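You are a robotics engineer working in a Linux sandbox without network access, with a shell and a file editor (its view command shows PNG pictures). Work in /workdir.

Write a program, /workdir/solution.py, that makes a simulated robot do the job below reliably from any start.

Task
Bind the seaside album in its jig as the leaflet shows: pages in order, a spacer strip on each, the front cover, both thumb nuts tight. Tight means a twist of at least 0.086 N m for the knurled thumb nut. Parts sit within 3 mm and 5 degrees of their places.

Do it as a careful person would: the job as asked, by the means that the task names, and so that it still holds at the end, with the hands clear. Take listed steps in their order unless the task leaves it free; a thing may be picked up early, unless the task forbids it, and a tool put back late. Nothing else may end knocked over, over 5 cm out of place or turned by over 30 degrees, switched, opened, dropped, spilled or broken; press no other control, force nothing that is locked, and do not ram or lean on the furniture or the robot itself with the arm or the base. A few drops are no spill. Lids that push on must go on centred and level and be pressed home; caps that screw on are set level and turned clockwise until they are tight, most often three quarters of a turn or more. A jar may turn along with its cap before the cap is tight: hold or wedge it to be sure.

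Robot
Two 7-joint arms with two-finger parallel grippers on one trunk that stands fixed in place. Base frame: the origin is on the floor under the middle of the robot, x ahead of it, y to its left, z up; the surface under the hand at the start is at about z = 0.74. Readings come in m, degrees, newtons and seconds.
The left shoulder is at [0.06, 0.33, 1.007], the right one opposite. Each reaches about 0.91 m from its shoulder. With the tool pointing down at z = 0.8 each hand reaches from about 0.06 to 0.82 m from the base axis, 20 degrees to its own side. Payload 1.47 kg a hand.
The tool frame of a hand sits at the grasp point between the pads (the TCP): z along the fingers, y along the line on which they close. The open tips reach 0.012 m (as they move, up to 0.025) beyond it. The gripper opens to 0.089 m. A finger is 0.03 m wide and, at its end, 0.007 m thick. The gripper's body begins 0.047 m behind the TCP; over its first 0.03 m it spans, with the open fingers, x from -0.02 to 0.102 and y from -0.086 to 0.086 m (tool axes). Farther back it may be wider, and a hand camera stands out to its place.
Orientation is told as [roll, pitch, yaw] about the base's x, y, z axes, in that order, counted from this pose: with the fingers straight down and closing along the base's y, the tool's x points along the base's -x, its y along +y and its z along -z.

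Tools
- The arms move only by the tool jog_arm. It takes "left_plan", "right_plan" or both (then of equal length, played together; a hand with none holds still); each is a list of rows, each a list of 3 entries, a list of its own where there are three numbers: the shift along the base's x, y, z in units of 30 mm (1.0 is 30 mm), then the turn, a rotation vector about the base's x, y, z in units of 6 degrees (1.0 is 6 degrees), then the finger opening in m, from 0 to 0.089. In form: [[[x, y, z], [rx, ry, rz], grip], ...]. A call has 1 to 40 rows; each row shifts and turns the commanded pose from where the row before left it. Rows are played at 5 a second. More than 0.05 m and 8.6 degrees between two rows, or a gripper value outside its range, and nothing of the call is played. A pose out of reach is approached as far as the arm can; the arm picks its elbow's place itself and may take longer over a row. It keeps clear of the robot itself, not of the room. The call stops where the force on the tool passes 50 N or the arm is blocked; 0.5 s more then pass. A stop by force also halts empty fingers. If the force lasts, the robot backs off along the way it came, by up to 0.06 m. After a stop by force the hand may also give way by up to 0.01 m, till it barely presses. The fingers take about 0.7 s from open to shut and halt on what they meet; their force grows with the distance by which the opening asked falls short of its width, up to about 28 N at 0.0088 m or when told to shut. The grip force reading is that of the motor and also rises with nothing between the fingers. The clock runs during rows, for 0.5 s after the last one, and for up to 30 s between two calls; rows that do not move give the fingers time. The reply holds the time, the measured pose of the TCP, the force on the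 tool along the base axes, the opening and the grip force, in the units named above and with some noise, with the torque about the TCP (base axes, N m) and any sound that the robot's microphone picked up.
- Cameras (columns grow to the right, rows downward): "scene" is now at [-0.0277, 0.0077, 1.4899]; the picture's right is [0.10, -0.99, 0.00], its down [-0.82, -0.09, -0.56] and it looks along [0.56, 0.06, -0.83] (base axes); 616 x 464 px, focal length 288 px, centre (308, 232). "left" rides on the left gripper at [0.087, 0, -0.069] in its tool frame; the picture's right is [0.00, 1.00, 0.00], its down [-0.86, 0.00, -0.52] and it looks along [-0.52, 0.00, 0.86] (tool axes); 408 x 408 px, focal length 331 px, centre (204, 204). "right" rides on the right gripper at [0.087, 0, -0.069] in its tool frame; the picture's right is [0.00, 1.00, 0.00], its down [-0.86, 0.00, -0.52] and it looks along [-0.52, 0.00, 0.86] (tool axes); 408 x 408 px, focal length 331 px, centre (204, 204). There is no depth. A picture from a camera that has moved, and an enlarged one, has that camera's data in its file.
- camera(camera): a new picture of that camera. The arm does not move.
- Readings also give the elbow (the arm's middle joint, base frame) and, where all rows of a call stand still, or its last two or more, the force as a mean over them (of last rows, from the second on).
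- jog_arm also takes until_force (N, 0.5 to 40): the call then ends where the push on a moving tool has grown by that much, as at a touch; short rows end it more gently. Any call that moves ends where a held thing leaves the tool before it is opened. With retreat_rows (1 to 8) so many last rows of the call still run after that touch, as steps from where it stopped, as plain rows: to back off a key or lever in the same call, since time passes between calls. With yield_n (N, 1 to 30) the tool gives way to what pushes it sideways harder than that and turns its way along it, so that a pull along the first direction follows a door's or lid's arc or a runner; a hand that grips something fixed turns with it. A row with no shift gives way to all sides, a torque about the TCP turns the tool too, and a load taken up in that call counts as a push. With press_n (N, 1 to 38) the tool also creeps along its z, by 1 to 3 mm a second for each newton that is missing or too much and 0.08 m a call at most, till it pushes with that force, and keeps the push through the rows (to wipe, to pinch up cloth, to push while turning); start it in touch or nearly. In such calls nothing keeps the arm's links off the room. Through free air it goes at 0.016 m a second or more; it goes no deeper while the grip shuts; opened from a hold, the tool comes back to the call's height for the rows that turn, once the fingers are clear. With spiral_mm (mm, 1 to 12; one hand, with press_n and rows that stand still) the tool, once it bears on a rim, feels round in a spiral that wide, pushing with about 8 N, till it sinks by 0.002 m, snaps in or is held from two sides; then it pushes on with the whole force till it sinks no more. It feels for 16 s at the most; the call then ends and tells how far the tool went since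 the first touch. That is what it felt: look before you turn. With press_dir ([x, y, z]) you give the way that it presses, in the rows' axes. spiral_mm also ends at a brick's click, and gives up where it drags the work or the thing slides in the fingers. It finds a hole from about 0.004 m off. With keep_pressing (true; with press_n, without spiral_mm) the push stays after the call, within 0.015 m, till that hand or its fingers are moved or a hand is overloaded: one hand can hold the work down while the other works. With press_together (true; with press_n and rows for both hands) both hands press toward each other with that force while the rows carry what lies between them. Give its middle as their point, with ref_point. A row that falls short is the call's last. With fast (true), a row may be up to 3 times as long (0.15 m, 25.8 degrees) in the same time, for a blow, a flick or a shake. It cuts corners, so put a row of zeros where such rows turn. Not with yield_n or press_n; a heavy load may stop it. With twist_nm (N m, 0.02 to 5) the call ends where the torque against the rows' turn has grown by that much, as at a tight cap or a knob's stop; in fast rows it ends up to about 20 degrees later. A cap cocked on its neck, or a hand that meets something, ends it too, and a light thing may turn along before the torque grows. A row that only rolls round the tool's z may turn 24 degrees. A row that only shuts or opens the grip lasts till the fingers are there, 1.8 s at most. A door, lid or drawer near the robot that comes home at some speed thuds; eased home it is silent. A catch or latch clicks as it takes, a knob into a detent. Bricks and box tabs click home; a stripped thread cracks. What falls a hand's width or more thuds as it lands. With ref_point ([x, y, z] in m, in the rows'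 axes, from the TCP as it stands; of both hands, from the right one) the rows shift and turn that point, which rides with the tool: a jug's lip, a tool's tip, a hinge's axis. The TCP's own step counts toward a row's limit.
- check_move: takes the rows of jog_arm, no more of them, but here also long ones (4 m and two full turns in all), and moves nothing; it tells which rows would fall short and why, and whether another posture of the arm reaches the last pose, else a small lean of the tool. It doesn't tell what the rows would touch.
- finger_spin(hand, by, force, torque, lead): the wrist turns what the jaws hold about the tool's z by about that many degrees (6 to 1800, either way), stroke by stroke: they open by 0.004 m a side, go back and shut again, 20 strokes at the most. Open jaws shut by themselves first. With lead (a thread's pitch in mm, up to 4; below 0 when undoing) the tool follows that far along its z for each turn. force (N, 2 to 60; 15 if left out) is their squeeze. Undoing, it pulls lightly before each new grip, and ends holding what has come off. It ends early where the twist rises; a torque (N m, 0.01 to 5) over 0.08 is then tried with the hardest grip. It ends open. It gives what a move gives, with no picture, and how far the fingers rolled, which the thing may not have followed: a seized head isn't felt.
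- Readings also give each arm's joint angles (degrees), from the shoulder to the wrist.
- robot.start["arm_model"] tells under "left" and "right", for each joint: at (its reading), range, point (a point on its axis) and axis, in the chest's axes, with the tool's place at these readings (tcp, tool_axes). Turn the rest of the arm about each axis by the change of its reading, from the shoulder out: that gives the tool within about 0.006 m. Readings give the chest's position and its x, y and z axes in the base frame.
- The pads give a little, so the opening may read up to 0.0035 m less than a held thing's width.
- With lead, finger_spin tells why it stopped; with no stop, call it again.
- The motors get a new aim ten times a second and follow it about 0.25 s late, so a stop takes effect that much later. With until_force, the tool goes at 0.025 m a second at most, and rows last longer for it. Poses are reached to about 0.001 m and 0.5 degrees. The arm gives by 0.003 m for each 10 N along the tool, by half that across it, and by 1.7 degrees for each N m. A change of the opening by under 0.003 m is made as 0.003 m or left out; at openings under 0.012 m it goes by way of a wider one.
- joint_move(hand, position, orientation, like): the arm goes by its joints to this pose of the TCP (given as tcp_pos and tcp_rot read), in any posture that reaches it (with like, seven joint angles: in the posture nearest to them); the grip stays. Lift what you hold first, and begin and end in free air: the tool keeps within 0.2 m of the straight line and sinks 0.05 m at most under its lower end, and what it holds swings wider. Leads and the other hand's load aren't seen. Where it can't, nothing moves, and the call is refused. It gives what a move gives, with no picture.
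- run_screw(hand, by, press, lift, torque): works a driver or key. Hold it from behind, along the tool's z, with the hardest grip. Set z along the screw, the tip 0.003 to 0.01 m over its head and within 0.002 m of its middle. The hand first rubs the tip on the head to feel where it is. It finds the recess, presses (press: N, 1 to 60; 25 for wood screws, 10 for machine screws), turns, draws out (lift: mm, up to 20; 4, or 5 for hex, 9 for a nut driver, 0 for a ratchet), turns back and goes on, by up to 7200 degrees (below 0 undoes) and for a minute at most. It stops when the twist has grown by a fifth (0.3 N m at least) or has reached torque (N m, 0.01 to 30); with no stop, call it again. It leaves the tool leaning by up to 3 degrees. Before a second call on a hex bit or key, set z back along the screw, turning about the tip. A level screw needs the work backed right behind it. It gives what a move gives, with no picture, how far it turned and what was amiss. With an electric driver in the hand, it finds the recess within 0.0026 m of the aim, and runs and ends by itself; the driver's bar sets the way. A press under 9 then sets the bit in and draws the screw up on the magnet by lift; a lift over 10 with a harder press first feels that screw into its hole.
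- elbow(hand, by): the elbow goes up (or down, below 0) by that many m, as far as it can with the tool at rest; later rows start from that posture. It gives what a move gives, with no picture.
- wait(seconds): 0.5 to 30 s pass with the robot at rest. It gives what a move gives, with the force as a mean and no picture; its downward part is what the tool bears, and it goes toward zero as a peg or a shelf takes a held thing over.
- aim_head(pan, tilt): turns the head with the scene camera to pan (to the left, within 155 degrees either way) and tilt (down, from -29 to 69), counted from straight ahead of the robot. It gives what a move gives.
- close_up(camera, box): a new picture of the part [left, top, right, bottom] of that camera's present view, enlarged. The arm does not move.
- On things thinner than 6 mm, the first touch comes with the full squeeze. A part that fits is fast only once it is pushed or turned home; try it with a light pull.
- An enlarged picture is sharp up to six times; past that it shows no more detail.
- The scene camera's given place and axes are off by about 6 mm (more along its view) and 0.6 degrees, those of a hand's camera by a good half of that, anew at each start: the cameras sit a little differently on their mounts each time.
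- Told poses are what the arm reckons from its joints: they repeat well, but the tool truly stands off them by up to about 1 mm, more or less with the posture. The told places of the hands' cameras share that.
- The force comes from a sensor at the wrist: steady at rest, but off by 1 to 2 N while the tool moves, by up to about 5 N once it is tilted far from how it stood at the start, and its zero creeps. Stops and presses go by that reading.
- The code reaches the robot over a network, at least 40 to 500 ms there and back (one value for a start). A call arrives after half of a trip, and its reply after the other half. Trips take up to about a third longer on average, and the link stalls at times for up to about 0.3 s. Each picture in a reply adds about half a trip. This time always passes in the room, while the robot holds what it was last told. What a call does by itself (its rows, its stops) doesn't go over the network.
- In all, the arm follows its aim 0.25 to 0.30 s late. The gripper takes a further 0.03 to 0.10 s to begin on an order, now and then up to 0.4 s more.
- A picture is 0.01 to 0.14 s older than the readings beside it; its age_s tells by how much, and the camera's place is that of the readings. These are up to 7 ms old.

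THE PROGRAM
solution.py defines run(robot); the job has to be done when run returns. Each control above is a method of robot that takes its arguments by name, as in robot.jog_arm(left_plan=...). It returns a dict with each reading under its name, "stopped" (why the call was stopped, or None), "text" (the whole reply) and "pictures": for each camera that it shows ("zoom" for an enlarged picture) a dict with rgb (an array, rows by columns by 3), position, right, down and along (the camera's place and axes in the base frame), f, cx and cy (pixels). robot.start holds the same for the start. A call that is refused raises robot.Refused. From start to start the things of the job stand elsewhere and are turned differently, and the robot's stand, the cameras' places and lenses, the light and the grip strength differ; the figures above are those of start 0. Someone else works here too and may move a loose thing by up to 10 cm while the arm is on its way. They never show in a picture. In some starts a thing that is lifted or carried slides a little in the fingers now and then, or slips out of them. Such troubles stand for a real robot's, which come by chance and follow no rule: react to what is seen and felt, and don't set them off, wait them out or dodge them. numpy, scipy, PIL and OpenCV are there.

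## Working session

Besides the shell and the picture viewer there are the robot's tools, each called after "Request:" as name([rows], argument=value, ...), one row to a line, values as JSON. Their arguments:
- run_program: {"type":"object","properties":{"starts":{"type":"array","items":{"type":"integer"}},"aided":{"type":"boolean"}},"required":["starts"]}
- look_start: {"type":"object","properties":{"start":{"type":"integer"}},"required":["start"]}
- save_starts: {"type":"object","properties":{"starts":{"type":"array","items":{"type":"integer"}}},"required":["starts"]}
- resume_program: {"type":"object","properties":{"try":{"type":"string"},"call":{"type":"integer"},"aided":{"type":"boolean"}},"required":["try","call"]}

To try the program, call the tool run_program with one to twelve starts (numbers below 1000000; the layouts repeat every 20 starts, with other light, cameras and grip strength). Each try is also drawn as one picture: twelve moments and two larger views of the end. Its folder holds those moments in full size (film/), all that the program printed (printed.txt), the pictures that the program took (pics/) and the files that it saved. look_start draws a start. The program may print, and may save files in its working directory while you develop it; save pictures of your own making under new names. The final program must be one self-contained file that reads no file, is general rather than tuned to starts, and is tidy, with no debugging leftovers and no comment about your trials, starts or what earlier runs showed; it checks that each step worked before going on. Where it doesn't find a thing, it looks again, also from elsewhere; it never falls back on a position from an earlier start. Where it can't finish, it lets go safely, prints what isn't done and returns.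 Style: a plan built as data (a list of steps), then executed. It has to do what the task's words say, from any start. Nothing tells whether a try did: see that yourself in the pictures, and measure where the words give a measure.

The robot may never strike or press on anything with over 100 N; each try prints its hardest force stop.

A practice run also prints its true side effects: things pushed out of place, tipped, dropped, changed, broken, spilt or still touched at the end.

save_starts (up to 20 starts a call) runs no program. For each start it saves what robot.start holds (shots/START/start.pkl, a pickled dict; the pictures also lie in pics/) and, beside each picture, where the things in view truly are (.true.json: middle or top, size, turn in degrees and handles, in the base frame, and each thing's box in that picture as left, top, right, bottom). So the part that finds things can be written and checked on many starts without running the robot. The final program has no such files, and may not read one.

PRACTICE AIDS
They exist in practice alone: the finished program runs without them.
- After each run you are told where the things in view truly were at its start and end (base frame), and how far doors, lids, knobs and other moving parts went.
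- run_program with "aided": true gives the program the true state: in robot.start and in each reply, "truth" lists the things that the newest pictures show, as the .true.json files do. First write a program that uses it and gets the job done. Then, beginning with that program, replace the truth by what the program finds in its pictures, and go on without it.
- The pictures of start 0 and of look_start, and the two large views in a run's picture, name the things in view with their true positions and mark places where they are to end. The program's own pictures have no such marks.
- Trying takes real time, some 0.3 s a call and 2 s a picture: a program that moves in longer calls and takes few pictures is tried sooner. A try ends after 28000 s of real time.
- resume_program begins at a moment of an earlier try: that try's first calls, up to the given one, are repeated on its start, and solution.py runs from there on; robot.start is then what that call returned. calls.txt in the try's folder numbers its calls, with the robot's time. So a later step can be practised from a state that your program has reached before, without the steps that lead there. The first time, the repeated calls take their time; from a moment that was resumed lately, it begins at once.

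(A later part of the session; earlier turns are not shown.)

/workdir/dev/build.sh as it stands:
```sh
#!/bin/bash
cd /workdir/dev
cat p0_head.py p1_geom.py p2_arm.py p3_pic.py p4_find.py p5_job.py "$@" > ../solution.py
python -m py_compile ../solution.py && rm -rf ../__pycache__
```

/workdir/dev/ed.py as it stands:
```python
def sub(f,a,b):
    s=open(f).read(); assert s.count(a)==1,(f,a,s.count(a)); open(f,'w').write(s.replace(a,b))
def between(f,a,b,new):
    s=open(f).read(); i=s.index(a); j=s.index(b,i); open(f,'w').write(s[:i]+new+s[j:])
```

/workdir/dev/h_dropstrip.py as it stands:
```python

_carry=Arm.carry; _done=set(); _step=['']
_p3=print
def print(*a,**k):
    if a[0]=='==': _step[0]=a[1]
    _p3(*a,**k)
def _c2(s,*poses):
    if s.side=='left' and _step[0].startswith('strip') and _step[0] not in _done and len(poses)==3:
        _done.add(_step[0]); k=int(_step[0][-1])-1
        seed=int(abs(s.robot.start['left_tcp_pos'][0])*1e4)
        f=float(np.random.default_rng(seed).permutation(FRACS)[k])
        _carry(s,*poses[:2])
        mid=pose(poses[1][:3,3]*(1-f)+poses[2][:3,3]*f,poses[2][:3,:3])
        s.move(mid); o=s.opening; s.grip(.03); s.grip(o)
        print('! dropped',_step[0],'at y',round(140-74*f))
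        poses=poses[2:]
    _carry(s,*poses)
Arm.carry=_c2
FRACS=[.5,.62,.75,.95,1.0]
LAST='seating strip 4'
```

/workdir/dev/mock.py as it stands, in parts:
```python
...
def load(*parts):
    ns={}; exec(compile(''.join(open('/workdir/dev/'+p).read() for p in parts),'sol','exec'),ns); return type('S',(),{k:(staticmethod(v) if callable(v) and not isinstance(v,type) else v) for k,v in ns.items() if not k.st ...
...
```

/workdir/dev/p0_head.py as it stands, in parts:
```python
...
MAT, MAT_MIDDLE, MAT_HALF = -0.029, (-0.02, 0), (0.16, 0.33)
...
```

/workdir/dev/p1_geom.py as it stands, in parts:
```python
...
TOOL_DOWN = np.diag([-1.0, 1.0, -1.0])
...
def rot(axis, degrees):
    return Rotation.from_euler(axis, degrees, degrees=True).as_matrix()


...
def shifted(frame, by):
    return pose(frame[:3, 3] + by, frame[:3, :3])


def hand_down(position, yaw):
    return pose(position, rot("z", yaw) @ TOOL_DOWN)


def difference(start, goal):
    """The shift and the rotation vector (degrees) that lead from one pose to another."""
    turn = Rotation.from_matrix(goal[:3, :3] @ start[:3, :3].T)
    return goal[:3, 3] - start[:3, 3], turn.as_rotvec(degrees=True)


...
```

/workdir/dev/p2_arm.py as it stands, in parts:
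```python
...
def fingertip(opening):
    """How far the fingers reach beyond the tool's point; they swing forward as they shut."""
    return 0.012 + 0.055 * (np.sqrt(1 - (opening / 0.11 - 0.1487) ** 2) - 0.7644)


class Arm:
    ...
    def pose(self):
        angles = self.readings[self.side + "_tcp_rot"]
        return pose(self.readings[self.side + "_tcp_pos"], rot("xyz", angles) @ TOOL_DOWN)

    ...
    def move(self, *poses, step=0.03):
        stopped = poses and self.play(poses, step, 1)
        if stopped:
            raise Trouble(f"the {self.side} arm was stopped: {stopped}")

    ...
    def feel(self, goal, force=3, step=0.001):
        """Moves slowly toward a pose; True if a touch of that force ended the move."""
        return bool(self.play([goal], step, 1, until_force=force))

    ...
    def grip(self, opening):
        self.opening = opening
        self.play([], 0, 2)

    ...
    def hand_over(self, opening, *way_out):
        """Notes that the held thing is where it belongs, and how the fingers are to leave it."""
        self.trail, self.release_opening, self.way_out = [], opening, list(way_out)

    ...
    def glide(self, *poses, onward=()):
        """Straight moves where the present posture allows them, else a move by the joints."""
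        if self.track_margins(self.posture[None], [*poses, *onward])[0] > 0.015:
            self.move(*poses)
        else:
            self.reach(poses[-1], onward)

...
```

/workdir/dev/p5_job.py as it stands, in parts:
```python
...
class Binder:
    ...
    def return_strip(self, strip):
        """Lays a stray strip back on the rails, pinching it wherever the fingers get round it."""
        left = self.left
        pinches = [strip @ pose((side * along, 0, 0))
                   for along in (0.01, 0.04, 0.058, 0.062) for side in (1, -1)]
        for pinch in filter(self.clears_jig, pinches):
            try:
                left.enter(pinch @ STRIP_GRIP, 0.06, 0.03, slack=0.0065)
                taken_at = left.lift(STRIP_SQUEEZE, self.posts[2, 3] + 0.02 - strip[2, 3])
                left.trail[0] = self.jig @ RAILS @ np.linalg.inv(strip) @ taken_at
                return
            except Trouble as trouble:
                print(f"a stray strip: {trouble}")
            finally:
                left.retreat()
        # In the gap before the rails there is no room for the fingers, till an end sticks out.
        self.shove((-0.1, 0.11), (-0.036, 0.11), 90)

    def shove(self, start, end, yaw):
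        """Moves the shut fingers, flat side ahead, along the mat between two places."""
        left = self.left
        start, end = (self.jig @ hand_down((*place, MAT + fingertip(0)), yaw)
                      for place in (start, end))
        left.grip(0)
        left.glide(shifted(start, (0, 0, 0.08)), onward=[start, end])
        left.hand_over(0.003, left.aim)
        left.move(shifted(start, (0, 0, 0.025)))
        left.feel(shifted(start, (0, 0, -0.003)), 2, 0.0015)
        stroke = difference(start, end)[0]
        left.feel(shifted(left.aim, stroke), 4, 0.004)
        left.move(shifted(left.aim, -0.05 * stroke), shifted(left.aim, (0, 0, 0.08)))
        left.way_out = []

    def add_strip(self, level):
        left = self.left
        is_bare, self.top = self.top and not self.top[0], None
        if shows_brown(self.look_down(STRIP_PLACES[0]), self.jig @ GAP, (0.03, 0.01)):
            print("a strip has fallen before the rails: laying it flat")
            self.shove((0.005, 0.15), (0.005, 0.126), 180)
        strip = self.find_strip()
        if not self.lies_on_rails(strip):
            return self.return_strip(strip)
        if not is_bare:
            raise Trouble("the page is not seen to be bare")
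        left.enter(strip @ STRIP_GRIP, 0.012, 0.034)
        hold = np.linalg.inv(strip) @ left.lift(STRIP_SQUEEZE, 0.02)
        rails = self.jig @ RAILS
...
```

```bash
cd /workdir/dev; sed -n 100,175p ../runs/046_start4010/log.txt | sed -E 's/ q=\[[^]]*\]//; s/, /,/g' | cut -c1-220; python3 - <<E
import pickle
s=pickle.load(open('/workdir/runs/046_start4010/s088.pkl','rb')); print(s['jig'])
E
```

```text
77 jog_a l t=141.0 p=[0.6701,0.1711,0.8018] r=[0.2,-0.1,178.1] F=[0.1,-0.2,0.1] T=[0.02,0.0,-0.02] w=0.0199 g=18.1   
78 jog_a l t=142.0 p=[0.6701,0.1713,0.8031] r=[0.2,-0.1,178.1] F=[0.1,-0.1,0.2] T=[-0.01,0.0,-0.02] w=0.0199 g=18.4   
79 jog_a l t=143.2 p=[0.6708,0.1701,0.849] r=[0.2,-0.1,178.1] F=[0.0,-0.2,0.3] T=[0.02,0.0,-0.01] w=0.0199 g=18.4   
80 jog_a l t=144.6 p=[0.6512,0.1005,0.8474] r=[0.2,-0.1,178.1] F=[0.0,-0.2,0.3] T=[0.0,-0.02,0.0] w=0.0199 g=18.4   
81 jog_a l t=145.8 p=[0.6512,0.1006,0.8474] r=[0.2,-0.1,178.1] F=[0.0,-0.1,0.3] T=[0.0,0.0,0.0] w=0.03 g=0.0   
82 jog_a l t=147.0 p=[0.6512,0.1006,0.8474] r=[0.2,-0.1,178.1] F=[0.0,-0.1,0.4] T=[0.01,0.0,-0.01] w=0.016 g=0.0   
>> ! dropped strip 1 at y 70
83 jog_a l t=148.0 p=[0.6501,0.0965,0.8465] r=[0.2,-0.1,178.1] F=[-0.3,-0.3,-0.1] T=[0.03,-0.05,-0.02] w=0.016 g=0.1   
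>> strip 1: the part has left the fingers
84 jog_a l t=150.7 p=[0.6702,0.1708,0.8015] r=[0.2,-0.1,178.1] F=[-0.1,-0.3,0.4] T=[0.04,-0.02,-0.01] w=0.016 g=0.0   
85 jog_a l t=151.9 p=[0.6702,0.1708,0.8015] r=[0.2,-0.1,178.0] F=[0.0,-0.4,0.4] T=[0.05,-0.01,0.0] w=0.0339 g=0.1   
86 jog_a l t=153.1 p=[0.6702,0.1708,0.8015] r=[0.2,-0.1,178.1] F=[0.0,-0.3,0.4] T=[0.04,-0.01,-0.01] w=0.0339 g=0.0   
87 jog_a l t=156.3 p=[0.6507,0.1642,0.8746] r=[-0.5,35.0,88.7] F=[1.6,0.0,1.1] T=[0.1,0.2,-0.14] w=0.0339 g=0.1   
88 close_up left [116,71,284,239]
>> posts [0.7399 0.4758 0.68   0.495 ]
>> top [159.9767 159.1876 134.8203] [164.0918 162.9948 137.7155] 0.004142506 (array(57.5047,dtype=float32),array(0.1607,dtype=float32))
>> == strip 1 88
89 jog_a l t=157.9 p=[0.6507,0.1641,0.8743] r=[-0.5,35.0,88.7] F=[1.7,-0.1,1.1] T=[0.11,0.2,-0.16] w=0.0876 g=0.0   
90 jog_a l t=161.2 p=[0.6755,0.1611,0.9628] r=[0.1,0.0,179.2] F=[-0.1,-0.1,0.0] T=[0.0,-0.03,0.0] w=0.0876 g=0.1   
91 camera left 
>> brown 0.75 [0.7614 1.136  1.1443]
>> a strip has fallen before the rails: laying it flat
92 jog_a l t=163.0 p=[0.6755,0.1615,0.9628] r=[0.1,0.0,179.2] F=[-0.2,-0.1,0.1] T=[0.02,-0.04,0.0] w=0.0 g=22.1   
93 jog_a l t=164.6 p=[0.6566,0.1819,0.8533] r=[0.1,0.0,179.2] F=[-0.2,-0.3,0.1] T=[0.04,-0.04,0.0] w=0.0 g=23.0   
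94 jog_a l t=165.8 p=[0.6549,0.1821,0.7974] r=[0.1,0.0,179.2] F=[-0.2,0.2,0.1] T=[-0.04,-0.04,-0.01] w=0.0 g=23.4   
95 jog_a l t=170.4 p=[0.6556,0.182,0.7733] r=[0.1,0.0,179.1] F=[-0.1,-0.1,0.6] T=[0.02,-0.03,-0.01] w=0.0 g=22.7 {'until_force': 2} STOP stopped in row 20 (left hand): touch 
96 jog_a l t=172.4 p=[0.6556,0.1577,0.7735] r=[0.1,0.0,179.1] F=[-0.2,-0.2,0.3] T=[0.01,-0.03,0.0] w=0.0 g=23.0 {'until_force': 4}  
97 jog_a l t=174.1 p=[0.6556,0.1577,0.8537] r=[0.1,0.0,179.2] F=[0.0,0.3,0.1] T=[-0.05,0.0,0.0] w=0.0 g=23.1   
98 jog_a l t=175.7 p=[0.6555,0.1577,0.8535] r=[0.1,0.0,179.2] F=[0.0,0.2,0.2] T=[-0.04,0.0,0.0] w=0.0876 g=0.1   
99 jog_a l t=177.3 p=[0.6756,0.1626,0.9637] r=[0.2,0.1,-179.8] F=[0.0,-0.2,0.2] T=[0.02,-0.01,0.0] w=0.0876 g=0.1   
100 camera left 
101 jog_a l t=179.8 p=[0.6507,0.1386,0.8308] r=[0.0,0.2,-179.3] F=[-0.2,0.3,0.4] T=[-0.04,-0.03,-0.01] w=0.0876 g=0.0   
102 close_up left [106,94,294,282]
>> strip at [0.6513 0.1385 0.7518] [0.6517 0.1382 0.7522] 0.45935566542171175
103 jog_a l t=181.7 p=[0.6512,0.1385,0.8309] r=[0.1,0.2,-179.3] F=[0.1,0.0,0.2] T=[0.01,0.0,-0.01] w=0.0 g=15.5   
104 jog_a l t=184.9 p=[0.5502,0.1418,0.8533] r=[0.1,0.0,90.0] F=[-0.1,-0.3,-0.1] T=[0.04,-0.01,-0.02] w=0.0 g=15.8   
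105 jog_a l t=186.1 p=[0.5499,0.1419,0.7987] r=[0.1,0.0,90.0] F=[0.0,0.0,0.4] T=[-0.01,-0.01,0.0] w=0.0 g=15.7   
106 jog_a l t=190.5 p=[0.5505,0.1416,0.7734] r=[0.1,0.0,90.0] F=[-0.1,0.0,0.3] T=[0.0,-0.01,-0.02] w=0.0 g=15.6 {'until_force': 2} STOP stopped in row 19 (left hand): touch 
107 jog_a l t=191.7 p=[0.5537,0.1431,0.7735] r=[0.1,0.0,90.0] F=[0.0,-0.1,0.5] T=[0.01,-0.01,-0.01] w=0.0 g=15.9 {'until_force': 4} STOP stopped in row 3 (left hand): touch 
108 jog_a l t=193.3 p=[0.5537,0.1426,0.8539] r=[0.1,0.0,90.0] F=[-0.1,-0.1,0.1] T=[0.01,-0.02,0.0] w=0.0 g=15.6   
109 jog_a l t=195.1 p=[0.6527,0.1639,0.8737] r=[-0.2,35.1,89.8] F=[1.7,0.1,1.1] T=[0.09,0.21,-0.15] w=0.0 g=15.2   
110 close_up left [120,72,289,241]
>> posts [-0.105  -0.0677 -0.2046 -0.078 ]
>> top [165.9097 164.9636 139.7948] [168.5938 167.4757 141.6061] 0.003150778 (array(57.5141,dtype=float32),array(0.1601,dtype=float32))
>> == strip 1 110
111 jog_a l t=196.9 p=[0.6517,0.1637,0.8738] r=[-0.3,35.1,89.8] F=[1.8,0.0,1.3] T=[0.12,0.22,-0.15] w=0.0876 g=0.0   
112 jog_a l t=200.2 p=[0.6757,0.1606,0.9628] r=[-0.2,0.2,180.0] F=[-0.2,0.1,0.2] T=[-0.01,-0.04,-0.01] w=0.0876 g=0.0   
113 camera left 
>> brown 0.75 [0.7721 1.1356 1.1441]
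>> a strip has fallen before the rails: laying it flat
114 jog_a l t=202.0 p=[0.6756,0.161,0.9624] r=[-0.2,0.1,179.9] F=[-0.3,0.0,0.2] T=[0.01,-0.05,-0.01] w=0.0 g=22.4   
115 jog_a l t=203.6 p=[0.6558,0.182,0.853] r=[-0.2,0.1,179.9] F=[0.1,-0.1,0.1] T=[0.02,0.01,-0.01] w=0.0 g=22.5   
116 jog_a l t=204.8 p=[0.6548,0.1825,0.7987] r=[-0.2,0.1,179.9] F=[0.0,-0.1,0.4] T=[0.02,-0.01,-0.01] w=0.0 g=22.7   
117 jog_a l t=209.1 p=[0.6545,0.1817,0.7736] r=[-0.2,0.1,179.9] F=[0.3,0.0,0.8] T=[0.0,-0.03,0.0] w=0.0 g=22.8 {'until_force': 2} STOP stopped in row 19 (left hand): touch 
118 jog_a l t=211.1 p=[0.655,0.1582,0.7736] r=[-0.2,0.2,179.9] F=[0.0,-0.2,0.3] T=[0.03,-0.01,-0.01] w=0.0 g=23.1 {'until_force': 4}  
119 jog_a l t=213.5 p=[0.6548,0.1581,0.8531] r=[-0.2,0.1,179.9] F=[-0.3,-0.2,0.4] T=[0.04,-0.04,-0.02] w=0.0 g=22.8   
120 jog_a l t=215.9 p=[0.6548,0.158,0.853] r=[-0.2,0.1,179.9] F=[-0.1,-0.2,0.2] T=[0.04,-0.03,-0.02] w=0.0876 g=0.0   
121 jog_a l t=217.5 p=[0.6747,0.1617,0.9634] r=[-0.2,0.1,179.9] F=[-0.2,0.0,0.3] T=[-0.02,-0.04,-0.02] w=0.0876 g=0.0   
122 camera left 
123 jog_a l t=220.1 p=[0.6518,0.1392,0.832] r=[0.3,-0.1,-179.6] F=[-0.1,-0.3,0.1] T=[0.05,-0.03,-0.01] w=0.0876 g=0.0   
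124 close_up left [107,95,293,281]
>> strip at [0.6514 0.1386 0.7521] [0.6512 0.1386 0.752 ] 0.4442103948280854
125 jog_a l t=221.9 p=[0.6519,0.139,0.832] r=[0.3,-0.1,-179.6] F=[0.0,-0.3,0.2] T=[0.04,-0.01,-0.02] w=0.0 g=22.2   
126 jog_a l t=225.1 p=[0.5497,0.1417,0.8537] r=[-0.1,0.0,90.0] F=[0.2,0.1,0.2] T=[-0.01,0.02,-0.01] w=0.0 g=23.1   
127 jog_a l t=226.3 p=[0.5499,0.1415,0.7983] r=[0.0,0.0,90.1] F=[-0.1,-0.1,0.3] T=[0.02,-0.02,-0.01] w=0.0 g=22.6   
128 jog_a l t=230.7 p=[0.5501,0.1422,0.7732] r=[0.0,0.0,90.1] F=[-0.1,0.1,0.6] T=[0.0,-0.01,0.0] w=0.0 g=22.1 {'until_force': 2} STOP stopped in row 19 (left hand): touch 
129 jog_a l t=231.9 p=[0.5548,0.1422,0.7732] r=[0.0,0.0,90.1] F=[-1.0,0.7,2.3] T=[0.02,0.05,-0.02] w=0.0 g=22.9 {'until_force': 4} STOP stopped in row 3 (left hand): touch 
130 jog_a l t=233.5 p=[0.5552,0.1418,0.8535] r=[0.0,0.0,90.1] F=[-0.2,-0.1,0.0] T=[0.01,-0.02,-0.02] w=0.0 g=22.5   
131 jog_a l t=235.3 p=[0.6512,0.1639,0.8736] r=[0.1,35.1,90.0] F=[1.8,0.2,1.1] T=[0.08,0.22,-0.16] w=0.0 g=22.9   
132 close_up left [117,71,286,240]
>> posts [0.2382 0.0851 0.2225 0.0587]
>> top [157.1034 156.0097 132.0222] [159.3864 158.1541 133.737 ] 0.0015485864 (array(57.1174,dtype=float32),array(0.1609,dtype=float32))
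>> == strip 1 132
133 jog_a l t=237.2 p=[0.651,0.1637,0.8735] r=[0.1,35.0,90.0] F=[1.7,0.2,1.3] T=[0.09,0.2,-0.15] w=0.0876 g=0.0   
134 jog_a l t=240.4 p=[0.675,0.1622,0.9632] r=[0.1,0.0,-180.0] F=[0.1,0.2,0.1] T=[-0.03,0.0,-0.02] w=0.0876 g=0.1   
135 camera left 
[[ 9.99999945e-01  3.30358328e-04  0.00000000e+00  6.50338545e-01]
 [-3.30358328e-04  9.99999945e-01  0.00000000e+00  3.19763800e-02]
 [ 0.00000000e+00  0.00000000e+00  1.00000000e+00  7.78053471e-01]
 [ 0.00000000e+00  0.00000000e+00  0.00000000e+00  1.00000000e+00]]
```

```bash
cd /workdir/dev; cat ed.py; python3 - <<E
from ed import *
sub('p5_job.py','''        left.feel(shifted(left.aim, stroke), 4, 0.004)
''','''        skimming = shifted(left.aim, (0, 0, 0.0009))
        left.move(skimming)
        left.feel(shifted(skimming, stroke), 6, 0.004)
''')
E
./build.sh devhook.py h_dropstrip.py; cat res.sh
```

```text
def sub(f,a,b):
    s=open(f).read(); assert s.count(a)==1,(f,a,s.count(a)); open(f,'w').write(s.replace(a,b))
def between(f,a,b,new):
    s=open(f).read(); i=s.index(a); j=s.index(b,i); open(f,'w').write(s[:i]+new+s[j:])
#!/bin/bash
# res.sh RUNDIR CALL LAST [extra files]: build for a resume at a saved step
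cd /workdir/dev; d=$1; n=$2; last=$3; shift 3
python - <<PY > state.py
import pickle,base64
raw=open('/workdir/runs/$d/s%03d.pkl'%$n,'rb').read(); st=pickle.loads(raw)
print('STATE=',base64.b64encode(raw)); print('FIRST=',repr(st['step'])); print('LAST=',repr('$last' or st['step']))
PY
./build.sh devhook.py state.py "$@"
```

Request:
run_program(starts=[4010,4005])

```text
start 4010: the program ran to its end; ended at 446 s after 258 calls; force stops 0; side effects: none; picture: runs/047_start4010/film.png
truly, at the start (base frame, m): whale album page middle [0.65, -0.19, 0.825], turned 90.0 degrees; spacer strip middle [0.67, 0.17, 0.762], turned -90.0 degrees; seahorse album page middle [0.65, -0.102, 0.825], turned 90.0 degrees; spacer strip middle [0.67, 0.222, 0.762], turned -90.0 degrees; octopus album page middle [0.65, -0.234, 0.825], turned 90.0 degrees; spacer strip middle [0.67, 0.274, 0.762], turned -90.0 degrees; compass album page middle [0.65, -0.146, 0.825], turned 90.0 degrees; spacer strip middle [0.67, 0.326, 0.762], turned -90.0 degrees; album front cover middle [0.65, -0.279, 0.828], turned 90.0 degrees; knurled thumb nut middle [0.563, 0.184, 0.755], turned -48.0 degrees; knurled thumb nut middle [0.545, 0.27, 0.755], turned 90.0 degrees; album back cover middle [0.65, 0.03, 0.792], turned -90.0 degrees; album project board middle [0.63, 0.03, 0.76], turned -90.0 degrees
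truly, at the end (base frame, m): whale album page middle [0.647, 0.03, 0.781], turned -91.0 degrees; spacer strip middle [0.663, 0.138, 0.75], turned -90.0 degrees; seahorse album page middle [0.65, -0.101, 0.825], turned 90.0 degrees; spacer strip middle [0.67, 0.222, 0.762], turned -90.0 degrees; octopus album page middle [0.65, -0.233, 0.825], turned 90.0 degrees; spacer strip middle [0.67, 0.274, 0.762], turned -90.0 degrees; compass album page middle [0.65, -0.145, 0.825], turned 90.0 degrees; spacer strip middle [0.67, 0.326, 0.762], turned -90.0 degrees; album front cover middle [0.65, -0.281, 0.828], turned -3.0 degrees; knurled thumb nut middle [0.563, 0.184, 0.755], turned -48.0 degrees; knurled thumb nut middle [0.545, 0.27, 0.755], turned 90.0 degrees; cotton cloth middle [0.798, 0.569, 0.759], its own corners [[0.869, 0.681, 0.755], [0.773, 0.645, 0.741], [0.664, 0.637, 0.741], [0.844, 0.463, 0.741]], 31% lying open; album back cover middle [0.649, 0.03, 0.792], turned -90.0 degrees; album project board middle [0.63, 0.03, 0.76], turned -90.0 degrees
! rubbing 0.020399999999999974
! dropped strip 1 at y 70
strip 1: the part has left the fingers
a strip has fallen before the rails: laying it flat
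a strip has fallen before the rails: laying it flat
a strip has fallen before the rails: laying it flat
a strip has fallen before the rails: laying it flat
a strip has fallen before the rails: laying it flat
a strip has fallen before the rails: laying it flat
a strip has fallen before the rails: laying it flat
Not done: strip 1, seating strip 1, page 2, seating page 2, strip 2, seating strip 2, page 3, seating page 3, strip 3, seating strip 3, page 4, seating page 4, strip 4, seating strip 4
cpu 11.9

start 4005: the program ran to its end; ended at 530 s after 277 calls; force stops 0; side effects: none; picture: runs/047_start4005/film.png
truly, at the start (base frame, m): whale album page middle [0.4, -0.24, 0.825], turned 90.0 degrees; spacer strip middle [0.42, 0.12, 0.762], turned -90.0 degrees; seahorse album page middle [0.4, -0.152, 0.825], turned 90.0 degrees; spacer strip middle [0.42, 0.172, 0.762], turned -90.0 degrees; octopus album page middle [0.4, -0.284, 0.825], turned 90.0 degrees; spacer strip middle [0.42, 0.224, 0.762], turned -90.0 degrees; compass album page middle [0.4, -0.196, 0.825], turned 90.0 degrees; spacer strip middle [0.42, 0.276, 0.762], turned -90.0 degrees; album front cover middle [0.4, -0.331, 0.828], turned -3.0 degrees; knurled thumb nut middle [0.295, 0.14, 0.755], turned 90.0 degrees; knurled thumb nut middle [0.294, 0.212, 0.755], turned -166.0 degrees; album back cover middle [0.4, -0.02, 0.792], turned -90.0 degrees; album leaflet middle [0.659, -0.06, 0.873], turned -88.0 degrees; album project board middle [0.38, -0.02, 0.76], turned -90.0 degrees
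truly, at the end (base frame, m): whale album page middle [0.398, -0.019, 0.78], turned -91.0 degrees; spacer strip middle [0.421, 0.118, 0.762], turned -90.0 degrees; seahorse album page middle [0.4, -0.151, 0.825], turned 90.0 degrees; spacer strip middle [0.42, 0.172, 0.762], turned -90.0 degrees; octopus album page middle [0.4, -0.283, 0.825], turned 90.0 degrees; spacer strip middle [0.42, 0.224, 0.762], turned -90.0 degrees; compass album page middle [0.4, -0.195, 0.825], turned 90.0 degrees; spacer strip middle [0.42, 0.276, 0.762], turned -90.0 degrees; album front cover middle [0.4, -0.331, 0.828], turned -3.0 degrees; knurled thumb nut middle [0.295, 0.14, 0.755], turned 90.0 degrees; knurled thumb nut middle [0.294, 0.212, 0.755], turned -166.0 degrees; cotton cloth middle [0.548, 0.519, 0.759], its own corners [[0.619, 0.631, 0.755], [0.523, 0.595, 0.741], [0.414, 0.587, 0.741], [0.594, 0.413, 0.741]], 31% lying open; album back cover middle [0.4, -0.019, 0.792], turned -90.0 degrees; album project board middle [0.38, -0.02, 0.76], turned -90.0 degrees
! dropped strip 1 at y 103
strip 1: the part has left the fingers
a strip has fallen before the rails: laying it flat
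a strip has fallen before the rails: laying it flat
a strip has fallen before the rails: laying it flat
a strip has fallen before the rails: laying it flat
a strip has fallen before the rails: laying it flat
a strip has fallen before the rails: laying it flat
a stray strip: the fingers do not go round the part
a strip has fallen before the rails: laying it flat
Not done: strip 1, seating strip 1, page 2, seating page 2, strip 2, seating strip 2, page 3, seating page 3, strip 3, seating strip 3, page 4, seating page 4, strip 4, seating strip 4
cpu 12.8
```

```bash
cd /workdir/dev; for r in 047_start4010 047_start4005; do echo $r; grep -n "until_force': 6\|strip at\|stray\|== strip" ../runs/$r/log.txt | sed -E 's/ q=\[[^]]*\]//; s/, /,/g' | cut -c1-190; done
```

```text
047_start4010
84:>> == strip 1 63
94:>> strip at [0.6696 0.1714 0.7641] [0.6698 0.172  0.7638] -0.05445530472528026
116:>> == strip 1 88
127:97 jog_a l t=157.2 p=[0.655,0.157,0.7739] r=[-0.1,0.2,179.7] F=[-0.2,-0.2,0.2] T=[0.03,-0.03,-0.02] w=0.0 g=22.4 {'until_force': 6}  
134:>> strip at [0.6509 0.1388 0.752 ] [0.651  0.1391 0.752 ] -1.0982948226824196
140:109 jog_a l t=179.1 p=[0.589,0.142,0.7747] r=[-0.1,-0.2,90.0] F=[0.1,0.0,0.5] T=[-0.01,-0.01,-0.01] w=0.0 g=15.7 {'until_force': 6} STOP stopped in row 12 (left hand): touch 
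146:>> == strip 1 112
157:121 jog_a l t=199.8 p=[0.6549,0.1573,0.7742] r=[0.1,0.2,179.9] F=[-0.1,0.1,0.2] T=[-0.02,-0.02,-0.01] w=0.0 g=23.2 {'until_force': 6}  
164:>> strip at [0.6524 0.1391 0.752 ] [0.6525 0.1393 0.7519] -0.8056272301890771
170:133 jog_a l t=222.1 p=[0.5896,0.1411,0.774] r=[-0.1,-0.1,89.9] F=[-0.1,-0.2,0.2] T=[0.03,-0.01,0.0] w=0.0 g=22.5 {'until_force': 6} STOP stopped in row 12 (left hand): touch 
176:>> == strip 1 136
187:145 jog_a l t=242.8 p=[0.6551,0.157,0.7744] r=[0.0,0.1,179.8] F=[0.1,-0.1,0.2] T=[0.01,0.03,-0.01] w=0.0 g=19.7 {'until_force': 6}  
194:>> strip at [0.6536 0.1394 0.7524] [0.6534 0.1395 0.7521] -0.5851224078327556
200:157 jog_a l t=265.1 p=[0.5902,0.1425,0.7734] r=[0.3,-0.1,89.7] F=[-0.9,-0.3,1.2] T=[-0.02,0.01,-0.03] w=0.0 g=20.5 {'until_force': 6} STOP stopped in row 13 (left hand): touch 
206:>> == strip 1 160
217:169 jog_a l t=285.8 p=[0.6548,0.1579,0.774] r=[0.0,0.0,179.9] F=[0.2,-0.2,0.5] T=[0.03,0.02,-0.03] w=0.0 g=22.4 {'until_force': 6}  
224:>> strip at [0.6578 0.1387 0.7516] [0.6578 0.1394 0.7519] -0.32102055049474537
230:181 jog_a l t=308.2 p=[0.5965,0.1411,0.7759] r=[-0.3,-0.1,90.1] F=[-0.1,0.1,2.7] T=[0.0,0.02,-0.02] w=0.0 g=22.8 {'until_force': 6} STOP stopped in row 14 (left hand): touch 
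236:>> == strip 1 184
247:193 jog_a l t=328.6 p=[0.6549,0.1579,0.7745] r=[0.1,-0.2,-179.9] F=[0.3,0.1,0.5] T=[-0.01,0.03,-0.02] w=0.0 g=15.3 {'until_force': 6}  
254:>> strip at [0.6586 0.1389 0.7517] [0.6584 0.1395 0.752 ] -0.20510593416710343
260:205 jog_a l t=351.3 p=[0.5995,0.142,0.7762] r=[-0.2,0.1,89.7] F=[0.6,0.9,2.3] T=[-0.01,-0.02,0.0] w=0.0 g=22.2 {'until_force': 6} STOP stopped in row 15 (left hand): touch 
266:>> == strip 1 208
277:217 jog_a l t=372.1 p=[0.6546,0.1573,0.7745] r=[0.0,-0.1,179.7] F=[0.1,0.1,0.2] T=[0.0,0.02,-0.03] w=0.0 g=22.6 {'until_force': 6}  
284:>> strip at [0.659  0.1389 0.7517] [0.6595 0.139  0.7518] -0.1969899701284031
290:229 jog_a l t=394.5 p=[0.5983,0.1419,0.775] r=[0.0,-0.1,90.1] F=[0.2,0.1,0.2] T=[0.01,0.02,-0.02] w=0.0 g=23.0 {'until_force': 6} STOP stopped in row 15 (left hand): touch 
296:>> == strip 1 232
307:241 jog_a l t=415.0 p=[0.655,0.1566,0.774] r=[0.1,0.1,179.5] F=[-0.1,0.2,0.4] T=[-0.02,-0.04,-0.03] w=0.0 g=20.3 {'until_force': 6}  
314:>> strip at [0.6613 0.1393 0.752 ] [0.6612 0.1396 0.7521] 0.0868957903608855
320:253 jog_a l t=437.8 p=[0.6005,0.1417,0.7762] r=[-0.4,0.0,90.2] F=[0.8,0.3,2.5] T=[-0.03,-0.03,-0.03] w=0.0 g=15.7 {'until_force': 6} STOP stopped in row 15 (left hand): touch 
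047_start4005
90:>> == strip 1 70
100:>> strip at [0.4219 0.122  0.7628] [0.4212 0.1216 0.7628] -0.23637950149890094
122:>> == strip 1 95
133:104 jog_a l t=184.1 p=[0.4054,0.1063,0.7737] r=[0.1,-0.1,179.7] F=[-0.3,0.2,0.2] T=[-0.02,-0.05,0.0] w=0.0 g=16.3 {'until_force': 6}  
140:>> strip at [0.4106 0.0841 0.7507] [0.4101 0.0839 0.7509] -0.539915391281742
146:116 jog_a l t=209.1 p=[0.3491,0.0899,0.7755] r=[-0.2,0.0,89.6] F=[0.6,0.5,2.9] T=[0.02,-0.07,0.0] w=0.0 g=22.8 {'until_force': 6} STOP stopped in row 14 (left hand): touch 
152:>> == strip 1 119
163:128 jog_a l t=232.0 p=[0.4064,0.1065,0.7738] r=[0.2,-0.1,180.0] F=[-0.4,0.1,0.0] T=[-0.01,-0.05,-0.01] w=0.0 g=22.9 {'until_force': 6}  
170:>> strip at [0.4142 0.0845 0.7509] [0.4134 0.0839 0.751 ] -0.5675637712929096
176:140 jog_a l t=256.8 p=[0.3508,0.0901,0.7758] r=[-0.3,0.4,90.1] F=[0.5,0.4,3.3] T=[-0.01,-0.11,0.0] w=0.0 g=21.3 {'until_force': 6} STOP stopped in row 14 (left hand): touch 
182:>> == strip 1 143
193:152 jog_a l t=279.9 p=[0.4065,0.1063,0.7732] r=[0.2,-0.2,179.7] F=[-0.6,0.2,-0.2] T=[0.0,-0.1,-0.01] w=0.0 g=22.3 {'until_force': 6} STOP stopped in row 7 (left hand): touch 
200:>> strip at [0.4154 0.0843 0.7507] [0.4145 0.0839 0.7508] -0.4393436867999734
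206:164 jog_a l t=304.6 p=[0.3535,0.089,0.7756] r=[-0.1,0.3,90.0] F=[1.2,-0.2,3.5] T=[0.0,-0.1,0.0] w=0.0 g=20.6 {'until_force': 6} STOP stopped in row 14 (left hand): touch 
212:>> == strip 1 167
223:176 jog_a l t=327.3 p=[0.4046,0.1051,0.7738] r=[0.2,-0.4,179.5] F=[-0.2,0.1,0.3] T=[0.0,-0.03,0.0] w=0.0 g=23.0 {'until_force': 6}  
230:>> strip at [0.4149 0.0841 0.7503] [0.4142 0.0841 0.7507] -0.1416431833176779
236:188 jog_a l t=352.5 p=[0.3536,0.0898,0.7752] r=[-0.4,0.3,90.1] F=[0.1,1.1,4.3] T=[0.0,-0.07,0.0] w=0.0 g=21.2 {'until_force': 6} STOP stopped in row 16 (left hand): touch 
242:>> == strip 1 191
253:200 jog_a l t=375.3 p=[0.4062,0.1058,0.7739] r=[0.0,-0.1,179.8] F=[0.1,0.3,0.1] T=[-0.03,0.01,-0.01] w=0.0 g=22.3 {'until_force': 6}  
260:>> strip at [0.4176 0.0846 0.7501] [0.4171 0.0842 0.7503] 0.18926794365685132
266:212 jog_a l t=400.3 p=[0.3583,0.0896,0.7757] r=[0.0,0.1,89.9] F=[1.0,0.8,3.1] T=[0.01,-0.07,0.01] w=0.0 g=22.8 {'until_force': 6} STOP stopped in row 16 (left hand): touch 
272:>> == strip 1 215
283:224 jog_a l t=423.4 p=[0.4062,0.1055,0.7737] r=[0.1,0.0,179.5] F=[-0.2,0.0,0.1] T=[0.02,-0.04,-0.01] w=0.0 g=20.1 {'until_force': 6}  
290:>> strip at [0.4224 0.0843 0.7501] [0.4219 0.0839 0.7506] -0.2874814607622187
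294:>> a stray strip: the fingers do not go round the part
303:242 jog_a l t=460.9 p=[0.3596,0.0898,0.7747] r=[-0.2,0.5,89.6] F=[-0.4,0.0,3.3] T=[0.04,-0.03,0.0] w=0.0 g=22.5 {'until_force': 6} STOP stopped in row 17 (left hand): touch 
309:>> == strip 1 245
320:254 jog_a l t=484.0 p=[0.4057,0.1066,0.7737] r=[0.1,-0.3,179.8] F=[0.0,0.1,0.4] T=[0.0,-0.01,0.0] w=0.0 g=21.6 {'until_force': 6}  
327:>> strip at [0.4264 0.0839 0.7497] [0.4255 0.0836 0.7506] -0.4930627122410141
```

```bash
cd /workdir/dev; python3 - <<E
from ed import *
sub('p5_job.py','''        self.shove((-0.1, 0.11), (-0.036, 0.11), 90)
''','''        self.shove((-0.078, 0.11), (-0.029, 0.11), rot("y", -5) @ rot("z", 90), 0.066)
''')
sub('p5_job.py','''self.shove((0.005, 0.15), (0.005, 0.126), 180)''','''self.shove((0.005, 0.15), (0.005, 0.126), rot("z", 180), 0)''')
between('p5_job.py','    def shove(self','        left.move(shifted(start, (0, 0, 0.025)))','''    def shove(self, start, end, turn, opening):
        """Skims over the mat with the tip of the lower finger, between two places."""
        left, from_tip = self.left, pose((0, -opening / 2, -fingertip(opening)))
        start, end = (self.jig @ pose((*place, MAT), turn @ TOOL_DOWN) @ from_tip
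                      for place in (start, end))
        left.grip(opening)
        left.glide(shifted(start, (0, 0, 0.08)), onward=[start, end])
        left.hand_over(opening + 0.003, left.aim)
''')
sub('p5_job.py','''        left.move(shifted(left.aim, -0.05 * stroke), shifted(left.aim, (0, 0, 0.08)))
''','''        left.move(shifted(left.aim, -0.05 * stroke), shifted(left.aim, (0, 0, 0.08)))
''')
E
./build.sh devhook.py h_dropstrip.py; grep -n "def shove" -A18 p5_job.py
```

```text
446:    def shove(self, start, end, turn, opening):
447-        """Skims over the mat with the tip of the lower finger, between two places."""
448-        left, from_tip = self.left, pose((0, -opening / 2, -fingertip(opening)))
449-        start, end = (self.jig @ pose((*place, MAT), turn @ TOOL_DOWN) @ from_tip
450-                      for place in (start, end))
451-        left.grip(opening)
452-        left.glide(shifted(start, (0, 0, 0.08)), onward=[start, end])
453-        left.hand_over(opening + 0.003, left.aim)
454-        left.move(shifted(start, (0, 0, 0.025)))
455-        left.feel(shifted(start, (0, 0, -0.003)), 2, 0.0015)
456-        stroke = difference(start, end)[0]
457-        skimming = shifted(left.aim, (0, 0, 0.0009))
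458-        left.move(skimming)
459-        left.feel(shifted(skimming, stroke), 6, 0.004)
460-        left.move(shifted(left.aim, -0.05 * stroke), shifted(left.aim, (0, 0, 0.08)))
461-        left.way_out = []
462-
463-    def add_strip(self, level):
464-        left = self.left
```

Request:
run_program(starts=[4010,4005])

```text
start 4010: the program ran to its end; ended at 454 s after 258 calls; force stops 0; side effects: none; picture: runs/048_start4010/film.png
truly, at the start (base frame, m): whale album page middle [0.65, -0.19, 0.825], turned 90.0 degrees; spacer strip middle [0.67, 0.17, 0.762], turned -90.0 degrees; seahorse album page middle [0.65, -0.102, 0.825], turned 90.0 degrees; spacer strip middle [0.67, 0.222, 0.762], turned -90.0 degrees; octopus album page middle [0.65, -0.234, 0.825], turned 90.0 degrees; spacer strip middle [0.67, 0.274, 0.762], turned -90.0 degrees; compass album page middle [0.65, -0.146, 0.825], turned 90.0 degrees; spacer strip middle [0.67, 0.326, 0.762], turned -90.0 degrees; album front cover middle [0.65, -0.279, 0.828], turned 90.0 degrees; knurled thumb nut middle [0.563, 0.184, 0.755], turned -48.0 degrees; knurled thumb nut middle [0.545, 0.27, 0.755], turned 90.0 degrees; album back cover middle [0.65, 0.03, 0.792], turned -90.0 degrees; album project board middle [0.63, 0.03, 0.76], turned -90.0 degrees
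truly, at the end (base frame, m): whale album page middle [0.65, 0.031, 0.78], turned -90.0 degrees; spacer strip middle [0.664, 0.137, 0.75], turned -91.0 degrees; seahorse album page middle [0.65, -0.101, 0.825], turned 90.0 degrees; spacer strip middle [0.67, 0.222, 0.762], turned -90.0 degrees; octopus album page middle [0.65, -0.233, 0.825], turned 90.0 degrees; spacer strip middle [0.67, 0.274, 0.762], turned -90.0 degrees; compass album page middle [0.65, -0.145, 0.825], turned 90.0 degrees; spacer strip middle [0.67, 0.326, 0.762], turned -90.0 degrees; album front cover middle [0.65, -0.281, 0.828], turned -3.0 degrees; knurled thumb nut middle [0.563, 0.184, 0.755], turned -48.0 degrees; knurled thumb nut middle [0.545, 0.27, 0.755], turned 90.0 degrees; cotton cloth middle [0.798, 0.569, 0.759], its own corners [[0.869, 0.681, 0.755], [0.773, 0.645, 0.741], [0.664, 0.637, 0.741], [0.844, 0.463, 0.741]], 31% lying open; album back cover middle [0.651, 0.031, 0.792], turned -90.0 degrees; album project board middle [0.63, 0.03, 0.76], turned -90.0 degrees
! rubbing 0.018100000000000005
! dropped strip 1 at y 70
strip 1: the part has left the fingers
a strip has fallen before the rails: laying it flat
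a strip has fallen before the rails: laying it flat
a strip has fallen before the rails: laying it flat
a strip has fallen before the rails: laying it flat
a strip has fallen before the rails: laying it flat
a strip has fallen before the rails: laying it flat
a strip has fallen before the rails: laying it flat
Not done: strip 1, seating strip 1, page 2, seating page 2, strip 2, seating strip 2, page 3, seating page 3, strip 3, seating strip 3, page 4, seating page 4, strip 4, seating strip 4
cpu 12.9

start 4005: the program ran to its end; ended at 506 s after 270 calls; force stops 0; side effects: none; picture: runs/048_start4005/film.png
truly, at the start (base frame, m): whale album page middle [0.4, -0.24, 0.825], turned 90.0 degrees; spacer strip middle [0.42, 0.12, 0.762], turned -90.0 degrees; seahorse album page middle [0.4, -0.152, 0.825], turned 90.0 degrees; spacer strip middle [0.42, 0.172, 0.762], turned -90.0 degrees; octopus album page middle [0.4, -0.284, 0.825], turned 90.0 degrees; spacer strip middle [0.42, 0.224, 0.762], turned -90.0 degrees; compass album page middle [0.4, -0.196, 0.825], turned 90.0 degrees; spacer strip middle [0.42, 0.276, 0.762], turned -90.0 degrees; album front cover middle [0.4, -0.331, 0.828], turned -3.0 degrees; knurled thumb nut middle [0.295, 0.14, 0.755], turned 90.0 degrees; knurled thumb nut middle [0.294, 0.212, 0.755], turned -166.0 degrees; album back cover middle [0.4, -0.02, 0.792], turned -90.0 degrees; album leaflet middle [0.659, -0.06, 0.873], turned -88.0 degrees; album project board middle [0.38, -0.02, 0.76], turned -90.0 degrees
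truly, at the end (base frame, m): whale album page middle [0.398, -0.021, 0.781], turned -91.0 degrees; spacer strip middle [0.413, 0.082, 0.75], turned -91.0 degrees; seahorse album page middle [0.4, -0.151, 0.825], turned 90.0 degrees; spacer strip middle [0.42, 0.172, 0.762], turned -90.0 degrees; octopus album page middle [0.4, -0.283, 0.825], turned 90.0 degrees; spacer strip middle [0.42, 0.224, 0.762], turned -90.0 degrees; compass album page middle [0.4, -0.195, 0.825], turned 90.0 degrees; spacer strip middle [0.42, 0.276, 0.762], turned -90.0 degrees; album front cover middle [0.4, -0.331, 0.828], turned -3.0 degrees; knurled thumb nut middle [0.295, 0.14, 0.755], turned 90.0 degrees; knurled thumb nut middle [0.294, 0.212, 0.755], turned -166.0 degrees; cotton cloth middle [0.548, 0.519, 0.759], its own corners [[0.619, 0.631, 0.755], [0.523, 0.595, 0.741], [0.414, 0.587, 0.741], [0.594, 0.413, 0.741]], 31% lying open; album back cover middle [0.399, -0.02, 0.792], turned -90.0 degrees; album project board middle [0.38, -0.02, 0.76], turned -90.0 degrees
! firmer 0.002758658832672234
! dropped strip 1 at y 103
strip 1: the part has left the fingers
a strip has fallen before the rails: laying it flat
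a strip has fallen before the rails: laying it flat
a strip has fallen before the rails: laying it flat
a strip has fallen before the rails: laying it flat
a strip has fallen before the rails: laying it flat
a strip has fallen before the rails: laying it flat
a strip has fallen before the rails: laying it flat
Not done: strip 1, seating strip 1, page 2, seating page 2, strip 2, seating strip 2, page 3, seating page 3, strip 3, seating strip 3, page 4, seating page 4, strip 4, seating strip 4
cpu 14.0
```

```bash
cd /workdir/dev; for r in 048_start4010 048_start4005; do echo $r; grep -B2 "until_force': 6" ../runs/$r/log.txt | grep "r=\[[^]]*, \(8\|9\)[0-9]\.[0-9]\]" | sed -E 's/ q=\[[^]]*\]//; s/, /,/g' | cut -c1-190 | head -12; grep "strip at" ../runs/$r/log.txt; done
```

```text
048_start4010
107 jog_a l t=189.7 p=[0.6039,0.143,0.772] r=[-4.9,-0.1,90.1] F=[-0.4,0.1,0.9] T=[-0.02,-0.02,-0.01] w=0.0655 g=0.3 {'until_force': 2} STOP stopped in row 19 (left hand): touch 
108 jog_a l t=190.7 p=[0.604,0.1429,0.7728] r=[-5.0,-0.1,90.1] F=[-0.1,0.0,0.3] T=[0.01,-0.02,0.0] w=0.0655 g=0.1   
109 jog_a l t=193.4 p=[0.6361,0.1422,0.7747] r=[-4.9,0.0,90.1] F=[-0.3,0.1,2.5] T=[-0.07,0.07,-0.01] w=0.0661 g=0.2 {'until_force': 6} STOP stopped in row 10 (left hand): touch 
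131 jog_a l t=231.1 p=[0.6031,0.142,0.7719] r=[-5.0,-0.1,90.0] F=[-0.3,0.3,1.2] T=[-0.01,0.0,-0.02] w=0.0661 g=0.4 {'until_force': 2} STOP stopped in row 18 (left hand): touch 
132 jog_a l t=232.1 p=[0.603,0.1423,0.773] r=[-5.0,-0.1,90.0] F=[-0.2,-0.1,0.6] T=[0.01,-0.02,-0.01] w=0.0661 g=0.0   
133 jog_a l t=235.0 p=[0.6402,0.1424,0.7745] r=[-4.8,0.0,89.9] F=[0.7,-0.2,2.6] T=[-0.01,0.03,-0.02] w=0.0661 g=0.2 {'until_force': 6} STOP stopped in row 12 (left hand): touch 
155 jog_a l t=272.7 p=[0.6041,0.1427,0.772] r=[-5.1,0.1,90.1] F=[0.0,-0.2,0.7] T=[0.04,0.04,-0.01] w=0.0661 g=0.2 {'until_force': 2} STOP stopped in row 18 (left hand): touch 
156 jog_a l t=273.7 p=[0.6042,0.1428,0.773] r=[-5.1,0.1,90.1] F=[-0.1,0.0,0.4] T=[0.01,-0.02,-0.02] w=0.0661 g=0.0   
157 jog_a l t=276.6 p=[0.6392,0.1415,0.7743] r=[-4.7,0.2,90.0] F=[-0.7,0.4,2.9] T=[-0.01,0.11,-0.04] w=0.0664 g=1.2 {'until_force': 6} STOP stopped in row 11 (left hand): touch 
179 jog_a l t=314.4 p=[0.6031,0.142,0.7719] r=[-4.9,0.1,90.1] F=[0.0,-0.1,0.9] T=[0.05,0.03,-0.02] w=0.0661 g=0.6 {'until_force': 2} STOP stopped in row 19 (left hand): touch 
180 jog_a l t=315.4 p=[0.6034,0.1417,0.7728] r=[-5.0,0.1,90.1] F=[-0.1,0.0,0.6] T=[0.01,-0.02,-0.02] w=0.0661 g=0.0   
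181 jog_a l t=318.5 p=[0.6428,0.142,0.7743] r=[-4.7,0.1,90.1] F=[0.9,0.7,2.7] T=[-0.02,0.1,-0.03] w=0.0661 g=0.3 {'until_force': 6} STOP stopped in row 13 (left hand): touch 
>> strip at [0.67   0.1719 0.7639] [0.6698 0.1717 0.764 ] 0.0483987832102484
>> strip at [0.6507 0.137  0.7517] [0.6505 0.1368 0.7519] -2.6880578819197645
>> strip at [0.6552 0.1372 0.7517] [0.6551 0.137  0.7517] -2.071259840136966
>> strip at [0.6568 0.1375 0.7518] [0.6564 0.1378 0.7518] -1.7189601599216409
>> strip at [0.6579 0.1374 0.7517] [0.6578 0.1374 0.7518] -1.6250053082918021
>> strip at [0.658  0.1373 0.7514] [0.658  0.1374 0.7518] -1.6074324206225197
>> strip at [0.6625 0.1379 0.7516] [0.6623 0.138  0.7519] -1.0065030349521156
>> strip at [0.663  0.1381 0.752 ] [0.6627 0.1382 0.7519] -0.8438133236383314
048_start4005
119 jog_a l t=211.2 p=[0.3542,0.0901,0.7716] r=[-4.8,0.2,90.3] F=[-0.2,0.1,1.1] T=[0.03,-0.03,-0.02] w=0.0656 g=0.6 {'until_force': 2} STOP stopped in row 19 (left hand): touch 
120 jog_a l t=212.4 p=[0.3544,0.0904,0.7724] r=[-4.9,0.2,90.3] F=[-0.3,-0.2,0.1] T=[0.04,-0.04,-0.01] w=0.0656 g=0.0   
121 jog_a l t=215.4 p=[0.3888,0.0898,0.7739] r=[-4.8,0.3,90.3] F=[0.4,0.0,2.5] T=[-0.04,0.01,-0.01] w=0.0656 g=0.1 {'until_force': 6} STOP stopped in row 11 (left hand): touch 
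143 jog_a l t=257.0 p=[0.3541,0.0912,0.7715] r=[-5.1,-0.2,89.9] F=[-0.3,-0.2,0.5] T=[-0.01,-0.01,-0.01] w=0.0656 g=0.2 {'until_force': 2} STOP stopped in row 18 (left hand): touch 
144 jog_a l t=258.1 p=[0.3539,0.0911,0.7725] r=[-5.1,-0.2,89.9] F=[-0.3,0.1,0.1] T=[0.01,-0.03,-0.01] w=0.0656 g=0.2   
145 jog_a l t=261.1 p=[0.3885,0.091,0.774] r=[-4.8,-0.1,89.8] F=[0.5,0.2,2.1] T=[0.01,0.01,-0.01] w=0.0656 g=0.1 {'until_force': 6} STOP stopped in row 11 (left hand): touch 
167 jog_a l t=303.4 p=[0.3545,0.0904,0.7712] r=[-4.8,0.1,89.8] F=[-0.4,0.4,0.8] T=[0.01,-0.01,0.0] w=0.0664 g=0.1 {'until_force': 2} STOP stopped in row 19 (left hand): touch 
168 jog_a l t=304.6 p=[0.3547,0.0902,0.7724] r=[-4.9,0.2,89.8] F=[-0.2,0.0,0.2] T=[0.01,-0.04,0.0] w=0.066 g=0.1   
169 jog_a l t=307.6 p=[0.3894,0.0902,0.7737] r=[-4.8,0.2,89.9] F=[0.4,0.5,2.1] T=[0.01,0.0,-0.01] w=0.0664 g=0.2 {'until_force': 6} STOP stopped in row 11 (left hand): touch 
191 jog_a l t=350.2 p=[0.3545,0.0903,0.7712] r=[-4.9,-0.1,89.9] F=[-0.4,0.3,0.6] T=[-0.02,-0.04,0.0] w=0.066 g=0.5 {'until_force': 2} STOP stopped in row 19 (left hand): touch 
192 jog_a l t=351.4 p=[0.3542,0.0904,0.7723] r=[-5.0,-0.1,89.9] F=[-0.2,0.2,0.2] T=[0.0,-0.03,0.0] w=0.066 g=0.1   
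193 jog_a l t=354.4 p=[0.3913,0.0898,0.7738] r=[-4.9,0.0,90.0] F=[0.4,-0.1,2.6] T=[-0.01,0.02,0.01] w=0.066 g=0.0 {'until_force': 6} STOP stopped in row 12 (left hand): touch 
>> strip at [0.4223 0.1222 0.7634] [0.4209 0.1218 0.7629] -0.18134763610417823
>> strip at [0.4112 0.084  0.7502] [0.4102 0.0841 0.7505] -0.24681524024733642
>> strip at [0.4114 0.084  0.7499] [0.4104 0.0838 0.7504] -0.3000304032042099
>> strip at [0.4117 0.084  0.7499] [0.4107 0.084  0.7503] -0.31762531040476927
>> strip at [0.4129 0.0839 0.7499] [0.4118 0.0836 0.7503] -0.5557332948119792
>> strip at [0.4138 0.084  0.7501] [0.4126 0.0838 0.7503] -0.5206025311410296
>> strip at [0.414  0.0838 0.7497] [0.4132 0.0837 0.7504] -0.5984253587455329
>> strip at [0.4148 0.0836 0.7497] [0.4139 0.0833 0.7506] -0.8850531339934329
```

```bash
cd /workdir/dev; python3 - <<E
from ed import *
sub('p5_job.py','''self.shove((-0.078, 0.11), (-0.029, 0.11), rot("y", -5) @ rot("z", 90), 0.066)''','''self.shove((-0.005, 0.11), (0.03, 0.11), 90, -0.0008)''')
sub('p5_job.py','''self.shove((0.005, 0.15), (0.005, 0.126), rot("z", 180), 0)''','''self.shove((0.005, 0.15), (0.005, 0.126), 180, 0.0009)''')
between('p5_job.py','    def shove(self','    def add_strip','''    def shove(self, start, end, yaw, clearance):
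        """Moves the shut fingers between two places, so high above what they touch at the first."""
        left = self.left
        start, end = (self.jig @ hand_down((*place, MAT + fingertip(0)), yaw)
                      for place in (start, end))
        left.grip(0)
        left.glide(shifted(start, (0, 0, 0.08)), onward=[start, end])
        left.hand_over(0.003, left.aim)
        left.move(shifted(start, (0, 0, 0.025)))
        left.feel(shifted(start, (0, 0, -0.003)), 2, 0.0015)
        level = shifted(left.aim, (0, 0, clearance))
        left.move(level)
        left.feel(shifted(level, difference(start, end)[0]), 10, 0.004)
        left.move(shifted(left.aim, (0, 0, 0.08)))
        left.way_out = []

''')
E
./build.sh devhook.py h_dropstrip.py
```

```text
(no output)
```

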